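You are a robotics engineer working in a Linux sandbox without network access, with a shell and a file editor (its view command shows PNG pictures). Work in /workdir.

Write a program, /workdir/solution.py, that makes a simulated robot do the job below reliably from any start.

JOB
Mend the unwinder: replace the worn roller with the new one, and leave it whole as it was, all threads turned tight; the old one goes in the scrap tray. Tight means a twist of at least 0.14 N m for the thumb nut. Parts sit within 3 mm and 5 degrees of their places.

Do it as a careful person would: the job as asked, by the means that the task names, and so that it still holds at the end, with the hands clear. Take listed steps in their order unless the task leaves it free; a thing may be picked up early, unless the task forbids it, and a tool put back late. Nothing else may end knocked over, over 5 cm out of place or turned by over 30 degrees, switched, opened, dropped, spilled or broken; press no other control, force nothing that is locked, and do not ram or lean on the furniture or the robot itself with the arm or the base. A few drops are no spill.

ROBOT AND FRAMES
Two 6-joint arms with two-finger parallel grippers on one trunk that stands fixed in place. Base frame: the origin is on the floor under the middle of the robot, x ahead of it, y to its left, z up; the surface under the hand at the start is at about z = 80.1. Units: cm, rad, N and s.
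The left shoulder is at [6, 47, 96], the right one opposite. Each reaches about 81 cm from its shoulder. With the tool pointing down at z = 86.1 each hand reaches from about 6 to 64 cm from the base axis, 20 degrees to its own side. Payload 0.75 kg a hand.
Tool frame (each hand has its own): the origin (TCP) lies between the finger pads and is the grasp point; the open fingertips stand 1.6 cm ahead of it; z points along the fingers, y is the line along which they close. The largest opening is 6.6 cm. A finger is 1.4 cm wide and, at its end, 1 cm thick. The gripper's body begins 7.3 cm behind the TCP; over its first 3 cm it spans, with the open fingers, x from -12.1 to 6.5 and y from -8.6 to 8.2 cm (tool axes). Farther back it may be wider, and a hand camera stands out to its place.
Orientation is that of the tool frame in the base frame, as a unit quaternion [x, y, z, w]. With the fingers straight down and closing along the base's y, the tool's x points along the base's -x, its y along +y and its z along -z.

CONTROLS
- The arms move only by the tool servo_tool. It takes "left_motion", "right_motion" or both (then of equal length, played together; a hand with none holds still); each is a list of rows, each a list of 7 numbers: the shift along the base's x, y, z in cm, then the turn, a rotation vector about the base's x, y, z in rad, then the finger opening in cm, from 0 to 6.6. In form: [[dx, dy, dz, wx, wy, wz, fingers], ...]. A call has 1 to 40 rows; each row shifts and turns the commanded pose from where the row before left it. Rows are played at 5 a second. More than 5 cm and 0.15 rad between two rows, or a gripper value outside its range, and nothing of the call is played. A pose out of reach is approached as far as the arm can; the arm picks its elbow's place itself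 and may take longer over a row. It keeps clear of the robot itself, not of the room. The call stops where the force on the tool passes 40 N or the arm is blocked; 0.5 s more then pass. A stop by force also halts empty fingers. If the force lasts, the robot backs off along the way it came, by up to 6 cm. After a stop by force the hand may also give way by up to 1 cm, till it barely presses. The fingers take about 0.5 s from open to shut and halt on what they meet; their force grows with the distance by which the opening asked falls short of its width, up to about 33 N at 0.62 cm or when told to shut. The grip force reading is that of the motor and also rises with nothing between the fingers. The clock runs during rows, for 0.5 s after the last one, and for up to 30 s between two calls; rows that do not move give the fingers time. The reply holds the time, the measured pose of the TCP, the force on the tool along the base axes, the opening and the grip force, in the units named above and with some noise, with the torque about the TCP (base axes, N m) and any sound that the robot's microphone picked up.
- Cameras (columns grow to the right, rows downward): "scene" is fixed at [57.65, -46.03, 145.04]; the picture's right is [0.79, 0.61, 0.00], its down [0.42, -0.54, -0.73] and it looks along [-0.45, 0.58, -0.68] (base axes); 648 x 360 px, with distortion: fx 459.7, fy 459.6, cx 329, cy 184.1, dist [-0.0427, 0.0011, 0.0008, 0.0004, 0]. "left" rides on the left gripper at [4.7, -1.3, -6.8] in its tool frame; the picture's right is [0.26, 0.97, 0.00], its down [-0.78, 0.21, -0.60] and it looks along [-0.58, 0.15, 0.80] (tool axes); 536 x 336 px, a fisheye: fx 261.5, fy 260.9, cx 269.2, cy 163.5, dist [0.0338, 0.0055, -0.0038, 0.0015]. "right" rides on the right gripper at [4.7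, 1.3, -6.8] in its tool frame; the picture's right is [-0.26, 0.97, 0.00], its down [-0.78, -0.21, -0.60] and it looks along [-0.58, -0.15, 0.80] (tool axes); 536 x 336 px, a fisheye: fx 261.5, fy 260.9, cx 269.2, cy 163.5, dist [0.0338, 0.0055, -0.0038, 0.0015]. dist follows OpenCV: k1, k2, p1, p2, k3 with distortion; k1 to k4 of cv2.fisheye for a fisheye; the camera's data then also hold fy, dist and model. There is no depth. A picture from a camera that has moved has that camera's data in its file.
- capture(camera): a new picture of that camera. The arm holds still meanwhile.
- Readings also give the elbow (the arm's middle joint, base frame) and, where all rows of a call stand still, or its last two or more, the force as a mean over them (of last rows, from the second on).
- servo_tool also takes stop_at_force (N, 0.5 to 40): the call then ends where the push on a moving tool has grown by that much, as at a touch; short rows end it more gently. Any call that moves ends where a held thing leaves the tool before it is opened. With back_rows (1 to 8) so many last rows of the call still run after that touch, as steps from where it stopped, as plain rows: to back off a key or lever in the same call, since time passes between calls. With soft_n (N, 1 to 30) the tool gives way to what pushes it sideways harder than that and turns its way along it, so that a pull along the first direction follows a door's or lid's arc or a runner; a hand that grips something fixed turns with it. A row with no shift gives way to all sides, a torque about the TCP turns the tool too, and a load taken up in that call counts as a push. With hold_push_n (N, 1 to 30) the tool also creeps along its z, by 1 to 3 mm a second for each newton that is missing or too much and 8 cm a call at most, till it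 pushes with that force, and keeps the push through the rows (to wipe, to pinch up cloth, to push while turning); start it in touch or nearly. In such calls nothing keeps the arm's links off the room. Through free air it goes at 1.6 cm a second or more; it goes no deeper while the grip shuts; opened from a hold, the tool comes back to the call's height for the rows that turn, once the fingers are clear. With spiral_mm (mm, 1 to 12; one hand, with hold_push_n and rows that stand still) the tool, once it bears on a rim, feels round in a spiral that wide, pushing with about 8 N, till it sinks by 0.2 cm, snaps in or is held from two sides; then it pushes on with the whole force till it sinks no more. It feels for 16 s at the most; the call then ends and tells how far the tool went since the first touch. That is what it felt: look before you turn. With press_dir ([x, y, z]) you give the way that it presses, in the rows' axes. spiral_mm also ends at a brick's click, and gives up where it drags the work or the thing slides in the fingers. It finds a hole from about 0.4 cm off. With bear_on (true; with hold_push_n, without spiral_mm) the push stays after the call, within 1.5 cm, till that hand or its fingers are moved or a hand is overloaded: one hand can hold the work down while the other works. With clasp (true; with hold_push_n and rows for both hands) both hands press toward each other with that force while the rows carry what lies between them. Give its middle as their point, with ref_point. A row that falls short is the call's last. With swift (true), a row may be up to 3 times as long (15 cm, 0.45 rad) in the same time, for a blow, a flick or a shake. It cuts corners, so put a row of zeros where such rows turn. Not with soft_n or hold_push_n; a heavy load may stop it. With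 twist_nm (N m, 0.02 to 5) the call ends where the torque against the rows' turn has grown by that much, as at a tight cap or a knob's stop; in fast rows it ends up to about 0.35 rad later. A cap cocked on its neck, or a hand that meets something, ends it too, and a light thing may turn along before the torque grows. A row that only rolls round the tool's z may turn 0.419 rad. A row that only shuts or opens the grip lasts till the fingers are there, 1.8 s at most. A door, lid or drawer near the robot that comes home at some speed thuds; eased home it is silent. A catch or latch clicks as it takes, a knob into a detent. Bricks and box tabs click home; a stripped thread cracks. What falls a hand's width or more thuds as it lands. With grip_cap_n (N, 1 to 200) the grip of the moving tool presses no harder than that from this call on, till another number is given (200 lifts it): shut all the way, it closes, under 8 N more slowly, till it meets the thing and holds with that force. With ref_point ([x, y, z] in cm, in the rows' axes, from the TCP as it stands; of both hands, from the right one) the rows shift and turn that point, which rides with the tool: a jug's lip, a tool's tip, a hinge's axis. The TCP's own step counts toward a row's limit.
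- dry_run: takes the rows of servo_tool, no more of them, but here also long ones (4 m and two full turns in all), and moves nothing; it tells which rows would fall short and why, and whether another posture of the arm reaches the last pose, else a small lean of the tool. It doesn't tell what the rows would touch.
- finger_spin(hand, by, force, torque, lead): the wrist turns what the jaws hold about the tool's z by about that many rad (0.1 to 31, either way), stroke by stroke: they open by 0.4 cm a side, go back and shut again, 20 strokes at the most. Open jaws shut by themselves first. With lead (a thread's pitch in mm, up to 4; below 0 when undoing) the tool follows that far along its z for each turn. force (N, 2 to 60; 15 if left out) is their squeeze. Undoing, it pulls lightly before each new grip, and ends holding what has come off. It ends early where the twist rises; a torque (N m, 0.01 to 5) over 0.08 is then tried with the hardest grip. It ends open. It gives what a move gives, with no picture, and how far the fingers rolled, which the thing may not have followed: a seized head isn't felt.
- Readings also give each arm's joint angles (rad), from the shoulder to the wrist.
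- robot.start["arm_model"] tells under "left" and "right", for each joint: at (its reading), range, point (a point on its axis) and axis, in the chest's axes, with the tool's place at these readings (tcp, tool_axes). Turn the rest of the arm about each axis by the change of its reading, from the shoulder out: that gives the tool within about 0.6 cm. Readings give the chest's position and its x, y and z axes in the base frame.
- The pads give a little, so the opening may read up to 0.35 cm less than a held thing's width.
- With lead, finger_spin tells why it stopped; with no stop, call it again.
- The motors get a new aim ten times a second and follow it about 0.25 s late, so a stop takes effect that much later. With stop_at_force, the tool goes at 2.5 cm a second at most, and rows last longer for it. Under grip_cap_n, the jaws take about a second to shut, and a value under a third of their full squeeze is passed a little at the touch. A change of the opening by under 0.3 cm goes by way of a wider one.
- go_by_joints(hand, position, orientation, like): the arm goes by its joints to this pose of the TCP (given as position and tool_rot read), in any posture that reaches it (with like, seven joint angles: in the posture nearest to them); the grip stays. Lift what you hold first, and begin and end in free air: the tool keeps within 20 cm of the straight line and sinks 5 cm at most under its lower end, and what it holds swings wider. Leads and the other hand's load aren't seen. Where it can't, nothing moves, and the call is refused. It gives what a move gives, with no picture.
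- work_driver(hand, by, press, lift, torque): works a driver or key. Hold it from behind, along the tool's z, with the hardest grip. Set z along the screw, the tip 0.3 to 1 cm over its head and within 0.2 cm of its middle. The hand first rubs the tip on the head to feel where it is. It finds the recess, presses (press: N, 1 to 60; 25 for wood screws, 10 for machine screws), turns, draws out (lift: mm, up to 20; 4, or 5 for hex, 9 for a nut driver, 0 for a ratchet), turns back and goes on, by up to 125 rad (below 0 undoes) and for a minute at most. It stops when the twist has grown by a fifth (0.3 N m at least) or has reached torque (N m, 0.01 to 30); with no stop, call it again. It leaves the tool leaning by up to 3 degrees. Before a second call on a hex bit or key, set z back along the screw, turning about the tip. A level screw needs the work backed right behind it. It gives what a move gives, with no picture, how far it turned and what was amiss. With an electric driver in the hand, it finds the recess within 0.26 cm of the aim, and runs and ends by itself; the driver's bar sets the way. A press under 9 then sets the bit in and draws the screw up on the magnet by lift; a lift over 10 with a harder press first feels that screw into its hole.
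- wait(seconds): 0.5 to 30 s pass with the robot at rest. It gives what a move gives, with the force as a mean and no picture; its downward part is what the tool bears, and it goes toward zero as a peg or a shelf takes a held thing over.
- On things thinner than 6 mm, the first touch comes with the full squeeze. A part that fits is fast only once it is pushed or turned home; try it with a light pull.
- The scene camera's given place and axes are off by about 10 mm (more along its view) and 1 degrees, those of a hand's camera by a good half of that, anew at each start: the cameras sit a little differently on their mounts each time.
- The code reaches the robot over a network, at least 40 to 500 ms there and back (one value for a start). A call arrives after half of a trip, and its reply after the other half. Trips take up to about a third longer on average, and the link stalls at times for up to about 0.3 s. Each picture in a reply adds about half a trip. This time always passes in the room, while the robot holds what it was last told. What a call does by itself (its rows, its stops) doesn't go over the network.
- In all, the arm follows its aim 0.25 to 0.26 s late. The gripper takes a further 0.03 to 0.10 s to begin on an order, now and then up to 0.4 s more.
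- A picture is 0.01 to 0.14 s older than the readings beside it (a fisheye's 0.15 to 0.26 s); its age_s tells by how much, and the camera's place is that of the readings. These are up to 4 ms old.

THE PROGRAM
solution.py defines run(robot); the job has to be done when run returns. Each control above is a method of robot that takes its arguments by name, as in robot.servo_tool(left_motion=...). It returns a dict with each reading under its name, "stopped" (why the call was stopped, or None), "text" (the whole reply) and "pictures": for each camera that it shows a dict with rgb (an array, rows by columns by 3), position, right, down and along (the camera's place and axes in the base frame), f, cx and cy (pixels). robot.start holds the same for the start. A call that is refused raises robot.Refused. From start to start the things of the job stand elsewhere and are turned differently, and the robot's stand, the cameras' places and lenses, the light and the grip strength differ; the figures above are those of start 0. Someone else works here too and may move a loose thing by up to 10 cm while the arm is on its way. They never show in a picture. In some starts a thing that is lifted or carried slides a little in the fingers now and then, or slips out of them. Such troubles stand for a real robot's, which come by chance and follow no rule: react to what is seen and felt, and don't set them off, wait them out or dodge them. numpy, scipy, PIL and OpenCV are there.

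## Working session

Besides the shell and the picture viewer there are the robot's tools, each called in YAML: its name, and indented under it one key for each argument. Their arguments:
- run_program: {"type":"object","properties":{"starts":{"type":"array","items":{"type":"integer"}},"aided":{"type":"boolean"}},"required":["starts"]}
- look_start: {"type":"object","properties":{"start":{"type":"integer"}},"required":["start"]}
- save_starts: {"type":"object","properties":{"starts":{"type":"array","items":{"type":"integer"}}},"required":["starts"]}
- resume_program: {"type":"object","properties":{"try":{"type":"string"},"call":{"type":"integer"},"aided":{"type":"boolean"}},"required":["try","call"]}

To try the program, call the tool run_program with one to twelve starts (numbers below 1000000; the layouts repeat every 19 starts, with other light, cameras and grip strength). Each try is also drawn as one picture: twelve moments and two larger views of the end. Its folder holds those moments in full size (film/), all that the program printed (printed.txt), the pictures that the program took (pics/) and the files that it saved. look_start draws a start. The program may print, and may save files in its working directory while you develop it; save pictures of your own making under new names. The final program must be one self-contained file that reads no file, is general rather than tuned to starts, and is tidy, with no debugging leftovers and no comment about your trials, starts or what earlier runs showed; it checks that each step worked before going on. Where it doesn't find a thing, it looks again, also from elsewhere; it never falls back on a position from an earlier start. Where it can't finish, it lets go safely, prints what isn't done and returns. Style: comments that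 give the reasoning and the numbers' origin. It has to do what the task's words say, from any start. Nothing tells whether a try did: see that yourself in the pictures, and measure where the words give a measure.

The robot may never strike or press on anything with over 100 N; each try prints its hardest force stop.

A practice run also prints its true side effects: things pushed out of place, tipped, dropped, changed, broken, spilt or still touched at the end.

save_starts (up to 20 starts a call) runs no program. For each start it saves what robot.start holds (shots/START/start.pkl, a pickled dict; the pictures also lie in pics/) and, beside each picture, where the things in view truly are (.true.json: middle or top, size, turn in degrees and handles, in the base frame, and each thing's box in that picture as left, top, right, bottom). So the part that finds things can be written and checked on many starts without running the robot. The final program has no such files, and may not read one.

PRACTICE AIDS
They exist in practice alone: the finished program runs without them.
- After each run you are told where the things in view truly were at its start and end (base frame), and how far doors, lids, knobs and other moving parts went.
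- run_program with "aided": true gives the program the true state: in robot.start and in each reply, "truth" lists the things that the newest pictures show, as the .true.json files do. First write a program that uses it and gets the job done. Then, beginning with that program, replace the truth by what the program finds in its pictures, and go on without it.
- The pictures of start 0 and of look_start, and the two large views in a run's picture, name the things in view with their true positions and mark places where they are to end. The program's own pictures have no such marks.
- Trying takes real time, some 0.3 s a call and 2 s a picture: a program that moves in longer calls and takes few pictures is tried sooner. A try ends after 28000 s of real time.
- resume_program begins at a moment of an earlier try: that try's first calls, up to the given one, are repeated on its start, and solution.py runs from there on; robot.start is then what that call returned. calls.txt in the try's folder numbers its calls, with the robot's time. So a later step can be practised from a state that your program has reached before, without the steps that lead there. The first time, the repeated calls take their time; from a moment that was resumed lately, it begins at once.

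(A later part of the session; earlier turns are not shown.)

```bash
cd /workdir && cp solution.py dev/final_v3.py && sed -n 420,900p solution.py
```

```text
        """Its points in the picture, and the normals there toward the brighter side."""
        at = view.project(apply(T, self.points))
        along = view.project(apply(T, self.points + 0.01 * self.along)) - at
        bright = view.project(apply(T, self.points + 0.01 * self.bright)) - at
        normal = along[:, ::-1] * [1, -1] / np.maximum(np.linalg.norm(along, axis=1), 1e-9)[:, None]
        return at, normal * np.where((normal * bright).sum(1) < 0, -1, 1)[:, None]


def find_edges(view, at, normal, plane, span):
    """For each point, the offset along its normal of the best dark-to-bright edge, and a weight."""
    offsets = np.arange(-np.ceil(span) - 3, np.ceil(span) + 3.01, 0.5)
    # Each profile is the mean of a strip 5 px wide, which tames grain and print.
    across = normal[:, ::-1] * [1, -1]
    strip = (at[:, None, None] + offsets[:, None, None] * normal[:, None, None]
             + np.array([-2, -1, 0, 1, 2])[:, None] * across[:, None, None])
    profile = np.zeros(strip.shape[:2])
    for index in np.unique(plane):
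        profile[plane == index] = sample(view.planes[index], strip[plane == index]).mean(2)
    slope = 2 * ndimage.gaussian_filter1d(profile, 1.6, axis=1, order=1)
    before, here, after = slope[:, :-2], slope[:, 1:-1], slope[:, 2:]
    offsets = offsets[1:-1]
    # Steps above 0.04 a pixel count alike, so nearness decides between two clear edges.
    merit = np.tanh(here / 0.04) * np.exp(-0.5 * (offsets / span) ** 2)
    merit[(here < before) | (here < after) | (np.abs(offsets) > span + 1)] = 0
    best, rows = merit.argmax(1), np.arange(len(at))
    before, here, after = before[rows, best], here[rows, best], after[rows, best]
    offset = offsets[best] + 0.25 * (before - after) / np.minimum(before - 2 * here + after, -1e-9)
    found = (merit[rows, best] > 0) & (here > 0.008) & view.shows(at + offset[:, None] * normal)
    return np.where(found, offset, 0.0), np.where(found, np.tanh(here / 0.03), 0.0)


class Fit:
    """T: the shape's pose in the camera's frame.  match: the share of its visible
    points that lie on an edge.  count: how many were visible."""

    def __init__(self, T, match, count):
        self.T, self.match, self.count = T, match, count


def fit_outline(view, shape, guess, spread, spans, start, slop):
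    """Moves a shape from its guessed pose until its outline lies on the picture's edges.

    shape(eye) gives the outline as seen from eye.  spread says how far off the guess
    may be: shifts along and turns about the shape's own axes (cm, rad).  Edges are sought
    within spans (px), round by round, and count as met within slop (px)."""
    def placed(x):
        return guess @ pose(rot(x[3:]), x[:3])

    x = difference(np.eye(4), inv(guess) @ start)
    stiffness = np.diag(1 / np.square(spread))
    for span in spans:
        outline = shape(inv(placed(x))[:3, 3])
        outline.only(view.shows(view.project(apply(placed(x), outline.points))))
        if len(outline.points) < 10:
            return Fit(guess, 0.0, 0)
        at, normal = outline.pixels(view, placed(x))
        offset, weight = find_edges(view, at, normal, outline.plane, span)
        edges = at + offset[:, None] * normal

        def misses(x):
            return ((view.project(apply(placed(x), outline.points)) - edges) * normal).sum(1)

        jacobian = np.array([misses(x + 1e-4 * e) - misses(x) for e in np.eye(6)]).T / 1e-4
        for scale in np.array([0.8, 0.5, 0.35, 0.25, 0.25]) * span:
            miss = misses(x)
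            trust = weight / (1 + (miss / scale) ** 2) ** 2 / (0.5 * span) ** 2
            x = x - np.linalg.solve(jacobian.T @ (trust[:, None] * jacobian) + stiffness,
                                    jacobian.T @ (trust * miss) + stiffness @ x)
    return Fit(placed(x), float(np.mean((np.abs(misses(x)) < slop) & (weight > 0))), len(at))


def edge_scores(view, outline, T, shifts, blur):
    """How well the outline lies on edges at pose T, moved by each shift (in the shape's axes)."""
    total = np.zeros(len(shifts))
    normal = outline.pixels(view, T)[1]
    for index in np.unique(outline.plane):
        if (index, blur) not in view.slopes:
            smooth = cv2.GaussianBlur(view.planes[index], (0, 0), blur)
            view.slopes[index, blur] = np.dstack(np.gradient(smooth)[::-1]) * blur
        use = outline.plane == index
        at = view.project(apply(T, outline.points[use] + np.asarray(shifts)[:, None]))
        slope = sample(view.slopes[index, blur], at)
        step = (slope * normal[use]).sum(-1)
        # Only a step squarely across the edge counts fully; print has steps every way.
        square = step ** 2 / np.maximum((slope ** 2).sum(-1), 1e-9)
        total += (np.tanh(step / 0.05) * square * view.shows(at)).sum(1)
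    return total / len(outline.points)


def grid(*spans, step):
    """Points step apart that fill a box of these half widths."""
    axes = [np.arange(-int(span / step), int(span / step) + 1) * step for span in spans]
    return np.stack(np.meshgrid(*axes, indexing="ij"), -1).reshape(-1, len(spans))


def locate(view, shape, guesses, box, spread, slop=0.0, tries=1):
    """Finds a shape near one of the guessed poses (base frame): a search through the box, then a fit.

    slop (cm) is how much the real edges may differ from the shape's."""
    scale = view.scale(guesses[0][:3, 3])
    blur = float(np.clip(round(0.2 * scale), 1.5, 4))
    shifts, starts = grid(*box, step=1.2 * blur / scale), []
    for guess in guesses:
        T = inv(view.T) @ guess
        scores = edge_scores(view, shape(inv(T)[:3, 3]), T, shifts, blur)
        starts.append((scores.max(), T, T @ pose(place=shifts[scores.argmax()])))
    slop = 0.9 + slop * scale
    spans = np.maximum([2 + 1.5 * blur, 1.5 + blur, 3, 2, 1.5], 1.3 * slop)
    fit = max((fit_outline(view, shape, T, spread, spans, start, slop)
               for _, T, start in sorted(starts, key=lambda start: -start[0])[:tries]),
              key=lambda fit: fit.match * fit.count)
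    fit.T = view.T @ fit.T
    return fit


# ---------------------------------------------------------------------------
# The things of the job.  All measures are in cm and were taken from hand pictures.
# ---------------------------------------------------------------------------

# A finger, in the tool frame with the jaws shut: the two corners of its tip, a point
# up its inner far edge and one up its outer near edge.
FINGER = np.array([[0.93, 0.01, 1.6], [-0.10, -0.01, 1.6], [-2.29, 0.59, -4.5], [1.49, 1.52, -1.5]])

# The unwinder's frame: origin on the bench under the spindle, y along the plate toward the label roll.
PLATE = np.array([[7.3, 12.3], [-3.71, 12.3], [-3.71, -2.7], [7.3, -2.7]])
PLATE_TOP = 1.5
ROLL = np.array([2.98, 8.19, 5.93])     # middle of the label roll's top
ROLL_RADIUS = 3.29
HUB = ROLL + 0.63 * UP                  # top of the black hub in it
PEELER = np.array([[7.3, 5.5], [4.5, -2.7]])        # corners of the area of the peel plate and the labels' end
PEELER_TOP = 5.5
STUD_TIP = 7.35
ROLLER_SEATED = 6.0                     # height of a roller's top on the spindle
NUT_TIGHT, NUT_LOOSE = 7.5, 8.1         # height of the nut's top: screwed home, and resting on the stud's plain tip

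TRAY = np.array([[4.6, 4.0], [-4.6, 4.0], [-4.6, -4.0], [4.6, -4.0]])
TRAY_RIM, TRAY_FLOOR = 2.4, 0.4

ROOMY = 4.5                             # this much bare bench all round a part leaves room for the open fingers

# How far off a guess may be: shifts (cm) and turns (rad), see fit_outline.
ROUGH = [2, 2, 1.5, 0.08, 0.08, 0.1]        # before a hand's tilt is known
KNOWN = [0.5, 0.5, 0.15, 0.006, 0.006, 0.03]
ON_BENCH = [2, 2, 0.3, 0.02, 0.02, 0.2]
IN_HAND = [0.3, 0.05, 0.3, 0.015, 0.05, 0.01]
SLIPPED = [0.5, 0.05, 1.0, 0.015, 0.08, 0.01]


Thing = namedtuple("Thing", "name")
UNWINDER, SCRAP_TRAY = Thing("unwinder"), Thing("scrap tray")


def finger_corners(opening):
    return [(FINGER + [0, opening / 2, 0]) * [1, side, 1] for side in (-1, 1)]


def finger_outline(opening):
    outline = Outline()
    for side, (near, far, inner, outer) in zip((-1, 1), finger_corners(opening)):
        outline.line(near + 0.15 * (far - near), near + 0.85 * (far - near), 8, [0, -side, 1])
        outline.line(far + 0.04 * (inner - far), inner, 24, [-1, -side, 0])
        outline.line(near + 0.05 * (outer - near), outer, 20, [1, 0.3 * side, 1])
    return outline


def unwinder_outline(eye):
    """The edges that are there whatever sits on the spindle."""
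    def facing(centre, radius):
        return lambda out: out @ (eye - centre) > radius

    axis = ROLL * [1, 1, 0]
    outline = Outline()
    outline.wall(PLATE[0], PLATE[1], PLATE_TOP, eye, 22, +1)
    outline.wall(PLATE[1], PLATE[2], PLATE_TOP, eye, 36, +1)
    outline.wall(PLATE[2], [3.0, -2.7], PLATE_TOP, eye, 18, +1)         # beyond lies the peel plate
    outline.circle(ROLL, ROLL_RADIUS, 40, -1)
    outline.circle(axis + 1.655 * UP, 3.784, 40, +1, keep=facing(axis, 3.8))        # black disc under the roll
    outline.circle(axis + 1.93 * UP, ROLL_RADIUS, 36, -1, keep=facing(axis, 4.0))
    outline.circle(1.68 * UP, 1.676, 36, -1)                            # bright flange at the spindle's foot
    outline.not_behind(eye, ROLL - 0.1 * UP, ROLL_RADIUS - 0.1, 3.8)
    outline.not_behind(eye, axis + 1.9 * UP, 3.7, 0.2)
    outline.not_behind(eye, ROLL + 0.7 * UP, 1.3, 0.7)
    outline.not_behind(eye, NUT_LOOSE * UP, 1.55, 6.1)
    return outline.cylinder(HUB, 1.26, HUB[2] - ROLL[2], eye, 20, +1)


def tray_outline(eye):
    outline = Outline()
    for a, b in zip(TRAY, np.roll(TRAY, -1, 0)):
        outline.wall(a + 0.12 * (b - a), b + 0.12 * (a - b), TRAY_RIM, eye, 16, -1, RED)    # the corners are round
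    return outline


class Part:
    """A round part.  Its frame has its origin in the middle of its top and z along its axis."""

    BEVEL = 0.11                        # the rims are chamfered, so the silhouette is this much shorter at each end

    def __init__(self, name, radius, height, bite, body, core):
        self.name, self.radius, self.height = name, radius, height
        self.bite = bite                # how far the fingertips reach down its side
        self.body = body                # its silhouette's brighter side and picture plane
        self.core = core                # radius of the metal insert in its ends, and that edge's warmer side
        self.rights = 0.66 * np.arctan2(radius, height / 2)     # let go at this tilt, it safely falls upright
        # Its pose when it lies along x on the origin.
        self.lying = pose(rot([0, np.pi / 2, 0]), (height / 2, 0, radius))

    def silhouette(self, eye, *edge):
        return Outline().cylinder(-self.BEVEL * UP, self.radius, self.height - 2 * self.BEVEL, eye, 36, *edge)

    def outline(self, eye):
        outline = self.silhouette(eye, *self.body)
        for end, way in ((np.zeros(3), 1), (-self.height * UP, -1)):
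            if way * unit(eye - end)[2] > 0.25:
                outline.circle(end, self.core[0], 24, self.core[1], WARM)
        return outline

    def lying_outline(self, eye):
        return self.outline(apply(inv(self.lying), eye)).moved(self.lying)

    def hull(self):
        rim = Outline().circle(np.zeros(3), self.radius, 24, 1).points
        return np.r_[rim, rim - self.height * UP]

    def foot(self, T):
        """The point under its middle at the height of its lowest point."""
        hull = apply(T, self.hull())
        return np.r_[hull[:, :2].mean(0), hull[:, 2].min()]

    def on(self, foot):
        """Its pose when it stands on this place."""
        return pose(place=foot + self.height * UP)

    def near(self, view, T, box):
        """Its fit near the pose T, in which it stands or lies."""
        if is_upright(T):
            return locate(view, self.outline, [self.on(self.foot(T))], box, ON_BENCH, 0.1)
        return self.lying_near(view, self.foot(T), heading(T[:3, 2]) + np.array([-0.15, 0, 0.15]), box)

    def lying_near(self, view, foot, yaws, box):
        fit = locate(view, self.lying_outline, [standing(*foot, yaw) for yaw in yaws], box, ON_BENCH, 0.1, tries=2)
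        return Fit(fit.T @ self.lying, fit.match, fit.count)


# The nut is black with a brass insert; the rollers are grey and orange, with steel bearings.
NUT = Part("nut", 1.37, 1.4, 1.1, (+1, GREY), (0.545, -1))
WORN = Part("worn roller", 1.48, 4.0, 3.0, (+1, GREY), (0.9, +1))
NEW = Part("new roller", 1.48, 4.0, 3.0, (-1, WARM), (0.9, +1))


def standing(x, y, z=TABLE, yaw=0.0):
    return pose(rot(yaw * UP), (x, y, z))


def on_bench(T):
    """The pose T set level on the bench."""
    return standing(*T[:2, 3], TABLE, heading(T[:3, 0]))


def is_upright(T):
    return T[2, 2] > 0.7


def in_picture(view, T, hull):
    """The corners, in pixels, of the silhouette of a body with these hull points at the pose T."""
    return cv2.convexHull(view.project(apply(inv(view.T) @ T, hull)).astype(np.float32))[:, 0]


def peaks(score, count, least):
    """The places on CHART of the highest local maxima."""
    rows, columns = np.nonzero((score == ndimage.maximum_filter(score, 15)) & (score > least))
    order = np.argsort(-score[rows, columns])[:count]
    return CHART[rows[order], columns[order]]


def ring(inner, outer):
    distance = np.linalg.norm(grid(outer, outer, step=CELL), axis=1)
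    return ((distance >= inner) & (distance <= outer)).reshape(int(np.sqrt(len(distance))), -1).astype(np.uint8)


def ring_mean(chart, inner, outer):
    return cv2.filter2D(chart.astype(np.float32), -1, ring(inner, outer) / ring(inner, outer).sum())


def best_fit(fits, match, count):
    fits = [fit for fit in fits if fit.match >= match and fit.count >= count]
    return max(fits, key=lambda fit: fit.match * np.sqrt(fit.count), default=None)


def find_unwinder(view, spread=ON_BENCH, match=0.6):
    """Looks all over the picture for the label roll (a dark hub on plain white), then for the plate round it."""
    rgb, seen = view.from_above(TABLE + ROLL[2])
    white = np.minimum(rgb.min(axis=2), 0.9)
    score = (cv2.erode(np.where(seen, white, 0.9), ring(2.2, 2.6)) + ring_mean(np.where(seen, white, 0.5), 1.9, 2.8)
             - 2 * ring_mean(np.where(seen, rgb.max(axis=2), 1), 0, 0.9)) / 2
    fits = []
    for x, y in peaks(score, 4, 0.15):
        guesses = [standing(x, y, TABLE, yaw) @ pose(place=ROLL * [-1, -1, 0]) for yaw in np.arange(0, 2 * np.pi, 0.1)]
        fits.append(locate(view, unwinder_outline, guesses, (0.5, 0.5, 0.5), spread, tries=4))
    return best_fit(fits, match, 70)


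def find_tray(view):
    """Looks all over the picture for a red patch with the tray's outline."""
    rgb, seen = view.from_above(TABLE + TRAY_RIM / 2)
    red, green, blue = np.moveaxis(rgb, 2, 0)
    score = ring_mean(seen & (red - green > 0.2) & (green - blue < 0.3 * (red - green)), 0, 5)
    yaws = np.arange(0, np.pi, 0.15)
    return best_fit([locate(view, tray_outline, [standing(x, y, TABLE, yaw) for yaw in yaws], (3, 3, 0), ON_BENCH, 0.2)
                     for x, y in peaks(score, 3, 0.3)], 0.6, 24)


def outside_box(points, corners):
    """How far points lie outside an upright rectangle."""
    return np.linalg.norm(np.maximum(np.maximum(corners.min(0) - points, points - corners.max(0)), 0), axis=-1)


def in_plan(T, places):
    """Places in the frame of something that stands at the pose T, without their height."""
    return (places[..., :2] - T[:2, 3]) @ T[:2, :2]


def surface(unwinder, places):
    """The height at these places of the unwinder's pieces, or of the bench."""
    xy = in_plan(unwinder, places)
    spindle, roll = np.linalg.norm(xy, axis=-1), np.linalg.norm(xy - ROLL[:2], axis=-1)
    pieces = [spindle < 1.5, roll < 2, roll < ROLL_RADIUS, outside_box(xy, PEELER) == 0, outside_box(xy, PLATE) == 0]
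    return TABLE + np.select(pieces, [STUD_TIP, HUB[2], ROLL[2], PEELER_TOP, PLATE_TOP], 0.0)


def body_chart(view, part, level):
    """A chart that peaks where the part's body may be, if it rests on this level."""
    rgb, seen = view.from_above(level + min(part.radius, part.height))
    if part is NEW:
        red, green, blue = np.moveaxis(rgb, 2, 0)
        orange = seen & (green > 1.5 * blue) & (green - blue > 0.12) & (red > 0.95 * green)
        return cv2.GaussianBlur(ring_mean(orange, 0, 1.6), (0, 0), 1.0 / CELL) - 0.2
    # A patch of its size that is darker than all round it, the print and the insert being wiped out.
    plain = cv2.morphologyEx(np.where(seen, np.minimum(rgb.max(axis=2), 1), 0.7), cv2.MORPH_CLOSE, ring(0, 0.5))
    plain = cv2.morphologyEx(plain, cv2.MORPH_OPEN, ring(0, part.core[0] + 0.15))
    patch = cv2.morphologyEx(plain, cv2.MORPH_BLACKHAT, ring(0, part.radius + 0.7))
    return ring_mean(patch * seen, 0, min(part.radius, part.height / 2) + 0.3) - 0.06


def insert_chart(view, part, level):
    """A chart that peaks where the insert in the part's top may be, if it stands on this level."""
    rgb, seen = view.from_above(level + part.height)
    _, green, blue = np.moveaxis(rgb, 2, 0)
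    if part is NUT:         # a warm ring on black
        return seen * (ring_mean(green - blue, 0.3, 0.6) - 2 * ring_mean(np.abs(green - blue), 0.9, 1.3) - 0.02)
    # A dark bore in two even rings, of steel and of rubber.
    uneven = sum(np.sqrt(np.abs(ring_mean(blue ** 2, *radii) - ring_mean(blue, *radii) ** 2))
                 for radii in ((0.55, 0.75), (1.05, 1.3)))
    return seen * (np.minimum(ring_mean(blue, 0.55, 0.75) - ring_mean(blue, 0, 0.25), 0.4) - 1.5 * uneven - 0.03)


def likely_places(view, part, unwinder, chart, count, reach):
    """The chart's best places within reach of the spindle: count on the bench, fewer on the plate and the roll."""
    for level, share in ((TABLE, 1), (TABLE + PLATE_TOP, 0.3), (TABLE + ROLL[2], 0.1)):
        there = (surface(unwinder, CHART) == level) & (np.linalg.norm(in_plan(unwinder, CHART), axis=2) < reach)
        for x, y in peaks(chart(view, part, level) * there, int(np.ceil(share * count)), 0):
            yield np.array([x, y, level])


def right_colour(view, part, T):
    """Tells the rollers apart: green is over twice blue on the new one, and about equal on the other parts."""
    corners = in_picture(view, T, part.hull())
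    pixels = 0.8 * corners + 0.2 * corners.mean(0)
    _, green, blue = sample(view.rgb, pixels).T
    shown = view.shows(pixels)
    return (np.sum(shown & (green > 1.5 * blue)) > 0.3 * shown.sum()) == (part is NEW)


def find_standing(view, part, unwinder):
    places = [(foot, 0.2) for foot in likely_places(view, part, unwinder, insert_chart, 3, 45)]
    if part is not WORN:        # its grey outline alone would lock on to print
        places += [(foot, 1.4) for foot in likely_places(view, part, unwinder, body_chart, 4, 45)]
    fits = [part.near(view, part.on(foot), (box, box, 0)) for foot, box in places]
    return best_fit([fit for fit in fits if right_colour(view, part, fit.T)], 0.56 if part is WORN else 0.74, 30)


def stands_out(view, part, T, unwinder):
    """The share of a dark part's silhouette that is plain inside and lighter outside, as that of print isn't."""
    seen = inv(view.T) @ T
    at, out = part.silhouette(inv(seen)[:3, 3], +1).pixels(view, seen)
    scale = view.scale(T[:3, 3])
    inside = sample(view.rgb, at - 0.35 * scale * out)
    outside = sample(view.rgb, at + np.array([0.25, 0.5, 0.75])[:, None, None] * scale * out)
    colour = np.median(inside, axis=0)
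    # The hub and the peel plate would stand out too.
    decoys = view.project(apply(inv(view.T) @ unwinder, [HUB] + [(6.5, y, 3.0) for y in (-1.5, 1.5, 4.5)]))
    if np.linalg.norm(decoys - at.mean(0), axis=1).min() < 2.0 * scale or np.ptp(colour) > 0.25:
        return 0.0
    return np.mean((np.abs(inside - colour).max(1) < 0.15) & ((outside - colour).max((0, 2)) > 0.2) & view.shows(at))


def find_lying(view, part, unwinder):
    """For a part that has fallen over.  No insert need show, so it is easily mistaken and is sought only nearby."""
    fits = [part.lying_near(view, foot, np.arange(0, np.pi, 0.26), (1.0, 1.0, 0))
            for foot in likely_places(view, part, unwinder, body_chart, 10, 24)]
    if part is not NEW:
        for fit in fits:
            fit.match = min(fit.match, stands_out(view, part, fit.T, unwinder))
    return best_fit([fit for fit in fits if right_colour(view, part, fit.T)], 0.52 if part is WORN else 0.7, 30)


def tray_filled(view, tray):
    """Whether something grey shows in the tray.  A roller fills 17 % of it; glare is grey too, but not dark."""
    opening = np.insert(grid(*(TRAY[0] - 1.0), step=CELL), 2, TRAY_RIM, axis=1)
    pixels = view.project(apply(inv(view.T) @ tray, opening))
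    red, green, _ = sample(view.rgb, pixels[view.shows(pixels)]).T
    return np.sum((green > 0.7 * red) & (red < 0.85 * np.percentile(red, 75))) > 0.06 * len(pixels)


def bare_bench(view, middle):
    """Where on CHART the picture shows bare bench, and where it shows anything; the white is taken round middle."""
    rgb, seen = view.from_above(TABLE)
    # Closing wipes out the print on the bench and leaves things, the bench's edge and the darker floor.
    white = cv2.morphologyEx(rgb.min(axis=2) * seen, cv2.MORPH_CLOSE, ring(0, 0.6))
    bench = np.percentile(white[np.linalg.norm(CHART - middle[:2], axis=2) < 13], 90)
    return (white > 0.72 * bench) & (cv2.blur(np.ptp(rgb, axis=2), (5, 5)) < 0.2) & seen, seen


def bare_place(view, unwinder, shoulder, boxes):
    """The best place beside the unwinder to stand a part, and the radius of bare bench round it.

    The gripper's body, 10 cm toward the shoulder, keeps off the boxes (pose and corners)."""
    from_plate = outside_box(in_plan(unwinder, CHART), PLATE)
    bare = bare_bench(view, apply(unwinder, np.r_[PLATE.mean(0), 0]))[0] & (from_plate > 0)
    room = np.minimum(ndimage.distance_transform_edt(bare) * CELL, ROOMY + 1)
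    # The bench's edge is toward the robot, so nothing goes nearer to the robot than the plate stands.
    front = apply(unwinder, np.insert(PLATE, 2, 0, axis=1))[:, 0].min()
    reach = np.linalg.norm(CHART - shoulder[:2], axis=2)
    room[(CHART[..., 0] < front) | (from_plate > 9) | (reach > 57)] = 0
    for T, corners in boxes:
        room[outside_box(in_plan(T, CHART + 10 * (shoulder[:2] - CHART) / reach[..., None]), corners) < 5] = 0
    score = room - 0.05 * np.linalg.norm(CHART - unwinder[:2, 3], axis=2)
    best = np.unravel_index(score.argmax(), score.shape)
    return np.r_[CHART[best], TABLE], room[best]


def room_beside(view, part, T, unwinder, tray, bumps):
    """Two charts of the distance to what stands higher than the part's foot.

    One is of what is known exactly: the unwinder, the tray and the places where a finger was held up.
    The other is of all else that the picture shows; shadows and the bench's edge get into that too."""
    foot = part.foot(T)
    known, other = surface(unwinder, CHART) > foot[2] + 0.7, np.zeros(CHART.shape[:2], bool)
    for place in bumps:
        known |= np.linalg.norm(CHART - place[:2], axis=2) < CELL
    if foot[2] < TABLE + 0.7:
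        known |= outside_box(in_plan(tray, CHART), TRAY) == 0
        view.hide(in_picture(view, T, part.hull()))
        view.hide(in_picture(view, tray, [(x, y, z) for x, y in TRAY for z in (0, TRAY_RIM)]))
        bare, seen = bare_bench(view, foot)
        # The opening drops what is too small to be a thing, such as print in shadow.
        other = ndimage.binary_opening(ndimage.binary_erosion(seen, ring(0, 0.6)) & ~bare, ring(0, 0.9))
    return [ndimage.distance_transform_edt(~taken) * CELL for taken in (known, known | other)]


# ---------------------------------------------------------------------------
# A hand: an arm with its camera, and what it holds
# ---------------------------------------------------------------------------

TIPS = 1.6              # cm from the TCP to the fingertips
AJAR = 4.6              # opening on the way to a part: 0.8 cm to spare a side
LOOSE = 3.8             # opening that just frees a part
CLEAR = TABLE + 9.5     # a load that is carried this high clears the stud even if it slides by 2 cm
HOVER = TABLE + 12.6    # the TCP's height on the way: any load is then above CLEAR
LEANS = (-0.5, 0.9)     # beyond these leans the gripper's body comes down on the bench
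STEEP = 0.4             # at more lean than this a load over the spindle hides too much of the unwinder
HIGH = TABLE + 30.0     # from here a hand's camera sees all the things of the job at once
BODY = np.insert(grid(9.3, 8.4, step=1.0) + [-2.8, -0.2], 2, -7.3, axis=1)      # the front of the gripper's body
# Two discs of 0.65 cm radius cover the end of each finger when the hand is AJAR.
FINGER_ENDS = np.array([[x, side * (AJAR / 2 + 0.6), 1.0] for side in (-1, 1) for x in (-0.1, 0.7)])


class Hand(Arm):
    def __init__(self, robot, side):
        super().__init__(robot, side)
        view = View(robot.start["pictures"][side])
```

```bash
cd /workdir && sed -n 900,1280p solution.py
```

```text
        view = View(robot.start["pictures"][side])
        self.mount = inv(view.T) @ self.T       # the tool in the camera's frame
        self.given_mount, self.mounts = self.mount, []
        self.unwinder = None                    # its pose in this hand's own reckoning
        self.levelled = False                   # whether a look at it has shown the hand's tilt
        self.held, self.grasp = None, None      # the part in the fingers, and its pose in the tool's frame
        self.parked = False
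        self.fit_mount(view)

    # Seeing

    def fit_mount(self, view):
        """The camera may sit 2 cm off its given place; the open fingers in its picture tell where."""
        outline = finger_outline(self.opening)
        # A true fit matches 0.8 or more.  Until there are two of those, each picture is searched widely.
        centre, box = (self.mount, 0.3) if sum(fit.match > 0.8 for fit in self.mounts) > 1 else (self.given_mount, 3.0)
        shifts = grid(box, box, box, step=0.2)
        start = centre @ pose(place=shifts[edge_scores(view, outline, centre, shifts, 3.0).argmax()])
        self.mounts.append(fit_outline(view, lambda eye: finger_outline(self.opening), self.given_mount,
                                       [0.5, 0.5, 0.5, 0.007, 0.007, 0.007], (8, 5, 3, 2, 1.5), start, 0.9))
        best = max(fit.match for fit in self.mounts)
        errors = [difference(self.given_mount, fit.T) for fit in self.mounts if fit.match > best - 0.2]
        self.mount = stepped(self.given_mount, np.median(errors, axis=0))

    def look(self):
        """A new picture, placed by this hand's reckoning, with the fingers and their load masked."""
        view = View(self.robot.capture(camera=self.side)["pictures"][self.side])
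        if not self.held and self.opening > 4 and len(self.mounts) < 7:
            self.fit_mount(view)
        view.T = self.T @ inv(self.mount)
        share = np.linspace(0, 1, 12)[:, None]
        for near, far, inner, outer in finger_corners(self.opening):
            # Both long edges, drawn on beyond the picture's border.
            outside = view.project(apply(self.mount, near + 1.9 * share * (outer - near)))
            inside = view.project(apply(self.mount, far + 1.3 * share * (inner - far)))
            beyond = outside[-1] + 30 * (outside[-1] - outside[-3])
            view.hide(np.r_[outside, [beyond, [beyond[0], 900], [inside[-1, 0], 900]], inside[::-1]])
        if self.held:
            self.fit_load(view)
            view.hide(in_picture(view, self.load, self.held.hull()))
        return view

    def fit_load(self, view):
        """Finds how the part sits in the fingers.  It can slide along them and pivot between them."""
        self.check_load()
        part, pads = self.held, pose(place=(0.4, 0, 1.0))
        slid = self.grasp @ pose(place=-0.4 * part.bite * UP)
        pivoted = [self.T @ pads @ pose(rot([0, angle, 0])) @ inv(pads) @ slid for angle in np.arange(-0.9, 0.91, 0.1)]
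        best = Fit(self.load, 0.0, 0)
        # Ever wider searches; a wider one has to put clearly more points on edges to count.
        for guesses, box, spread, least in (([self.load], (0, 0, 0), IN_HAND, 0.5),
                                            ([self.T @ slid], (0.3, 0.1, 0.6 * part.bite), IN_HAND, 0.5),
                                            (pivoted, (0.7, 0, 0.8 * part.bite), SLIPPED, 0.65)):
            fit = locate(view, part.outline, guesses, box, spread, 0.03, tries=4)
            if fit.match > least and fit.match * fit.count > 1.15 * best.match * best.count:
                best = fit
            if best.match > 0.8:
                break
        self.grasp = inv(self.T) @ best.T

    def sight(self):
        """Looks at the unwinder.  It stands level on the bench, so it also tells the hand's true tilt and height."""
        view, fit = self.look(), None
        searches = [lambda: best_fit([locate(view, unwinder_outline, [self.unwinder], (0.6, 0.6, 0), KNOWN)], 0.6, 20),
                    lambda: best_fit([locate(view, unwinder_outline, [self.unwinder], (4, 4, 0), ROUGH)], 0.6, 45),
                    lambda: find_unwinder(view, ROUGH, 0.75)]
        # A true fit matches 0.65 in flat light, but so may a skewed one: a wider search has to do clearly better.
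        for search in searches[not self.levelled:]:
            found = search()
            if found and (not fit or found.match > fit.match + 0.1):
                fit = found
            if fit and fit.match > 0.8:
                break
        # The readings are up to 6 degrees and 1 cm off; a fit that asks for twice that is a false one.
        if not fit or fit.T[2, 2] < np.cos(0.2) or abs(fit.T[2, 3] - TABLE) > 3:
            self.levelled = False
            raise Unseen("the %s hand doesn't see the unwinder" % self.side)
        seen = inv(self.T) @ fit.T
        self.correct(seen[:3, 2], TABLE + inv(seen)[2, 3])
        self.unwinder, self.levelled = on_bench(self.T @ seen), True
        view.T = self.T @ inv(self.mount)
        return view

    def spindle(self, height):
        """The point on the spindle's axis this far above the bench."""
        return self.unwinder[:3, 3] + height * UP

    def on_spindle(self, view, part, low, high):
        """The height of the part's top if the picture shows it on the spindle between low and high, else None."""
        # Across the line of sight it may have some play; along it, a shift can't be told from a change of height.
        top = self.spindle((low + high) / 2)
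        guess = standing(*top, heading(top - view.T[:3, 3]))
        fit = locate(view, part.outline, [guess], (0, 0, (high - low) / 2), [0.02, 0.1, 0.5, 0.01, 0.01, 0.01], 0.03)
        return fit.T[2, 3] - TABLE if fit.match > 0.48 else None

    def nut_height(self, view):
        return self.on_spindle(view, NUT, NUT_TIGHT - 0.3, NUT_LOOSE + 0.3)

    def seated(self, view, roller):
        return (self.on_spindle(view, roller, ROLLER_SEATED - 0.2, ROLLER_SEATED + 0.2) is not None
                and right_colour(view, roller, standing(*self.spindle(ROLLER_SEATED))))

    # Choosing poses

    def outward(self, place):
        return unit((place - self.shoulder) * [1, 1, 0])

    def over(self, place, lean=0.0, swing=0.0):
        """The tool pose with the TCP at place, facing away from the shoulder or swung from there."""
        return tool_pose(place, heading(self.outward(place)) + swing, lean)

    def least_lean(self, *places, stretch=58.5):
        """The smallest lean with which the hand reaches all places without its arm getting straight."""
        for lean in np.arange(0, 1.0, 0.02):
            if all(self.stretch(self.over(place, lean)) <= stretch for place in places):
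                return lean
        return 1.0

    def lean_for(self, part, *feet):
        """The lean that takes a part, upright, between these places and over all that is in between."""
        above = part.height - part.bite + TIPS
        low = [foot + above * UP for foot in feet]
        high = [np.r_[foot[:2], CLEAR + above] for foot in feet]
        return max(self.least_lean(*low), self.least_lean(*high, stretch=59.4))

    def round_part(self, part, T, lean, swing=0.0):
        """The tool pose whose pads lie on the part at pose T, from its top down by its bite.

        One that lies on its side is taken facing along its axis, and as low as the nut."""
        foot, gauge = part.foot(T), part
        if not is_upright(T):
            gauge, swing = NUT, heading(T[:3, 2]) - heading(self.outward(foot))
        pads = self.over(foot + (gauge.height - gauge.bite / 2) * UP, lean, swing)
        return pads @ pose(place=(0, 0, gauge.bite / 2 - TIPS))

    def stance(self, part, T, goal, rooms):
        """How to take a part: as plainly as leaves room for the fingers and the gripper's body.

        Gives the part's pose (one that lies may be taken from either end), the lean and the swing."""
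        if is_upright(T):
            ways = [(T, swing) for swing in np.arange(-1.5, 1.51, 0.15)]
            least = self.lean_for(part, goal)
        else:
            ways = [(T, 0.0), (T @ pose(rot([np.pi, 0, 0]), -part.height * UP), 0.0)]
            least = 0.0 if part is WORN else -0.3       # leaning back leaves enough lean to stand it up
        offers = []
        for T, swing in ways:
            for lean in np.arange(least, 1.0, 0.02):
                tool = self.round_part(part, T, lean, swing)
                if self.stretch(tool) < 58.5 and self.stretch(shifted(tool, (CLEAR - part.foot(T)[2]) * UP)) < 59.4:
                    fingers = (apply(tool, FINGER_ENDS)[:, 1::-1] - CHART[0, 0, ::-1]) / CELL
                    cramped = sum(max(1.15 - sample(room, fingers).min(), 0) for room in rooms)     # 0.5 cm to spare
                    body = apply(tool, BODY)
                    below = np.min(body[:, 2] - surface(self.unwinder, body))
                    turn = abs(wrap(heading(-tool[:3, 0]) - heading(self.outward(tool[:3, 3]))))
                    cost = lean + 0.15 * turn + cramped + 0.3 * max(1.0 - below, 0)
                    offers.append((cost, (T, lean, swing)))
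                    break
        if not offers:
            raise Trouble("the %s is out of reach" % part.name)
        return min(offers, key=lambda offer: offer[0])[1]

    @property
    def load(self):
        return self.T @ self.grasp

    @property
    def lean(self):
        """The lean at which the load is upright."""
        return np.arctan2(-self.grasp[0, 2], -self.grasp[2, 2]) if self.held else 0.0

    @property
    def foot(self):
        return self.held.foot(self.load)

    def carrying(self, foot, slack=0.0):
        """The tool pose that holds the load over a place: upright, or as nearly as it can within slack (rad)."""
        # A load that was taken lying is held so steeply that it will fall upright, or else as it lay.
        leans = (max(self.lean, LEANS[0]), self.lean - self.held.rights, self.lean - np.pi / 2)
        least = next((lean for lean in leans if lean < LEANS[1]), LEANS[1])
        for lean in np.arange(least, min(least + slack, LEANS[1]) + 0.01, 0.02):
            T = self.over(foot, lean)
            T = shifted(T, foot - self.held.foot(T @ self.grasp))
            if self.stretch(T) < self.REACH - 0.4:
                break
        return T

    def vantage(self, place, z=HOVER):
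        """A pose at the height z from which the camera sees a place on the bench clear of the fingers."""
        # The free part of the picture, as a direction in the tool's axes; past a load it is on the camera's side.
        free = [-0.17, 0.3 * np.sign(self.shoulder[1]), 1] if self.held else [-0.3, 0.1 * np.sign(self.shoulder[1]), 1]
        for lean in np.arange(np.clip(self.lean, 0, STEEP), 1.0, 0.04):
            T = self.over(np.r_[place[:2], z], lean)
            camera, ray = apply(T, inv(self.mount)[:3, 3]), T[:3, :3] @ free
            T = shifted(T, (place - camera - ray * (TABLE - camera[2]) / ray[2]) * [1, 1, 0])
            if self.stretch(T) <= 58.5:
                break
        return T

    def look_at(self, place, z):
        """Goes to the vantage for a place and gives the picture."""
        self.spread(OPEN)
        self.travel(self.vantage(place, z))
        return self.look()

    # Moving and gripping

    def go(self, *goals, **options):
        self.parked = False
        stopped = self.move(*goals, **options)
        if self.held:
            self.check_load()
        if stopped:
            raise Trouble("the %s hand was stopped: %s" % (self.side, stopped))

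    def travel(self, goal):
        """A longer move in free air."""
        self.rest()
        self.go(goal)

    def settle(self, goal, level=0.06, height=0.15):
        """Brings the TCP this near to the goal, as far as the readings tell."""
        miss = difference(self.T, goal)
        if np.linalg.norm(miss[:3]) > 0.7 or np.linalg.norm(miss[3:]) > 0.04:
            self.go(goal, step=1.0)
        for _ in range(8):
            miss = difference(self.T, goal)
            rest_is_good = abs(miss[2]) < height and np.linalg.norm(miss[3:]) < 0.02
            if rest_is_good and np.linalg.norm(miss[:2]) < level:
                break
            self.nudge(goal, rest_is_good)

    def rise(self, z):
        """Straight up until the TCP is at z, or as far as the arm reaches."""
        goal = shifted(self.T, max(z - self.T[2, 3], 0) * UP)
        while self.stretch(goal) > self.REACH and goal[2, 3] > self.T[2, 3]:
            goal = shifted(goal, -0.2 * UP)
        self.go(goal, step=1.0)
        if self.T[2, 3] < goal[2, 3] - 1.0:
            raise Trouble("the %s hand is held back" % self.side)

    def spread(self, opening):
        """Empty fingers go to this opening with the next move."""
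        if not self.held:
            self.fingers = opening

    def set_fingers(self, opening, **options):
        self.send(self.finger_rows(opening), **options)

    def check_grip(self, part):
        """The opening tells whether the fingers have the part; the pads give up to 0.35 cm."""
        if not -0.45 < self.opening - 2 * part.radius < 0.3:
            raise Trouble("the fingers shut to %.1f cm, which isn't the %s" % (self.opening, part.name))

    def check_load(self):
        if self.opening < 2 * self.held.radius - 0.7:
            part, self.held = self.held, None
            raise Trouble("the %s slipped out of the fingers" % part.name)

    def take(self, part, T):
        """Shuts the fingers on the part at pose T."""
        self.set_fingers(0.0, grip_cap_n=200)
        self.check_grip(part)
        # The part's turn about its own axis is of no account, and the fingers centre it.
        axis = unit(self.T[:3, :3].T @ T[:3, 2] * [1, 0, 1])
        self.held = part
        self.grasp = pose(np.column_stack([np.cross([0, 1, 0], axis), [0, 1, 0], axis]),
                          apply(inv(self.T), T[:3, 3]) * [1, 0, 1])
        self.look()

    def lift_load(self, z=CLEAR):
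        """Lifts the load's foot to z, and further by as much as a look shows it to have slid."""
        for _ in range(3):
            self.rise(self.T[2, 3] + z - self.foot[2])
            reckoned = self.foot[2]
            self.look()
            if self.foot[2] > reckoned - 0.3:
                break

    def twist(self, readings):
        """The mean torque with which the last joint does up a thread; one reading has 0.03 N m of noise."""
        torques = [self.robot.wait(seconds=0.5)[self.side + "_torque"] for _ in range(readings - 1)]
        return -np.mean(torques + [self.reply[self.side + "_torque"]], axis=0) @ self.T[:3, 2]

    def release(self):
        """Stops pressing and lets go."""
        self.drive([self.q])
        self.held = None
        self.set_fingers(LOOSE)

    def park(self):
        """To the side, where it is out of the other hand's way and the scene camera's."""
        if not self.parked:
            self.spread(OPEN)
            self.go(self.over(np.array([23, 0.7 * self.shoulder[1], 102])), step=3.0)
            self.parked = True


# ---------------------------------------------------------------------------
# The job
# ---------------------------------------------------------------------------

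STROKE = 3.4            # rad of roll per grip, half to each side of the middle
TWIST = 0.38            # N m read beyond the wrist's friction; it may read 0.15 high, and 0.14 is asked for
STROKE_TIPS = 6.55      # height of the fingertips on the nut: it is covered at any height, and the roller is clear


class Job:
    def __init__(self, robot):
        self.robot = robot
        self.hands = [Hand(robot, side) for side in ("left", "right")]
        self.hand = None                # the one at work; the other is parked
        self.poses = {}                 # of each thing when it was last seen
        self.refuge = None              # a place that is free for the load: where it stood, or where it is bound
        self.bumps = []                 # where the fingers were when something held them up

    def attempt(self, step, tries=6):
        """Does a step; after a mishap it is simply begun again."""
        for left in range(tries, 0, -1):
            try:
                self.clear_hand()
                return step()
            except Trouble as trouble:
                if left == 1:
                    raise
                print("%s; trying again" % trouble)

    def clear_hand(self):
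        """Puts down what the hand holds and lifts it clear."""
        hand = self.hand
        if hand and hand.held:
            hand.lift_load()
            self.put_down(self.free_spot([hand]))
        elif hand and hand.T[2, 3] < HOVER - 1.5:
            hand.set_fingers(max(hand.fingers, LOOSE))
            hand.rise(HOVER)

    # Finding things

    def wide_views(self):
        """Pictures of the whole workplace, each taken only when the one before wasn't enough."""
        for hand in self.hands:
            hand.park()
        yield View(self.robot.capture(camera="scene")["pictures"]["scene"])
        for distance in (52, 38, 64):
            for hand in self.hands:
                if not hand.held and any(other.held for other in self.hands):
                    continue
                middle = self.poses[UNWINDER][:3, 3] if UNWINDER in self.poses else np.r_[CHART.mean((0, 1)), TABLE]
                yield self.switch(hand).look_at(hand.shoulder + distance * hand.outward(middle), HIGH)

    def leads(self, thing, find):
        """Poses at which to look closely for a thing: where it was, then wherever a wide picture shows it."""
        if thing in self.poses:
            yield self.poses[thing]
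        for view in self.wide_views():
            fit = find(view)
            if fit:
                yield fit.T

    def switch(self, hand):
        for other in self.hands:
            if other is not hand:
                other.park()
        self.hand = hand
        return hand

    def use(self, hand):
        """Puts this hand to work.  Its first look goes to the unwinder, to learn its own tilt."""
        if not self.switch(hand).levelled:
            hand.unwinder = on_bench(self.poses[UNWINDER])
            hand.travel(hand.vantage(apply(hand.unwinder, ROLL / 2), HOVER + 4.5))
            hand.sight()
        return hand

    def choose(self, cost):
        """Puts to work the hand with the least cost, given as a lean; changing hands counts for a little."""
        if self.hand and self.hand.held:
            return self.use(self.hand)
        return self.use(min(self.hands, key=lambda hand: cost(hand) - 0.05 * (hand is self.hand)))
```

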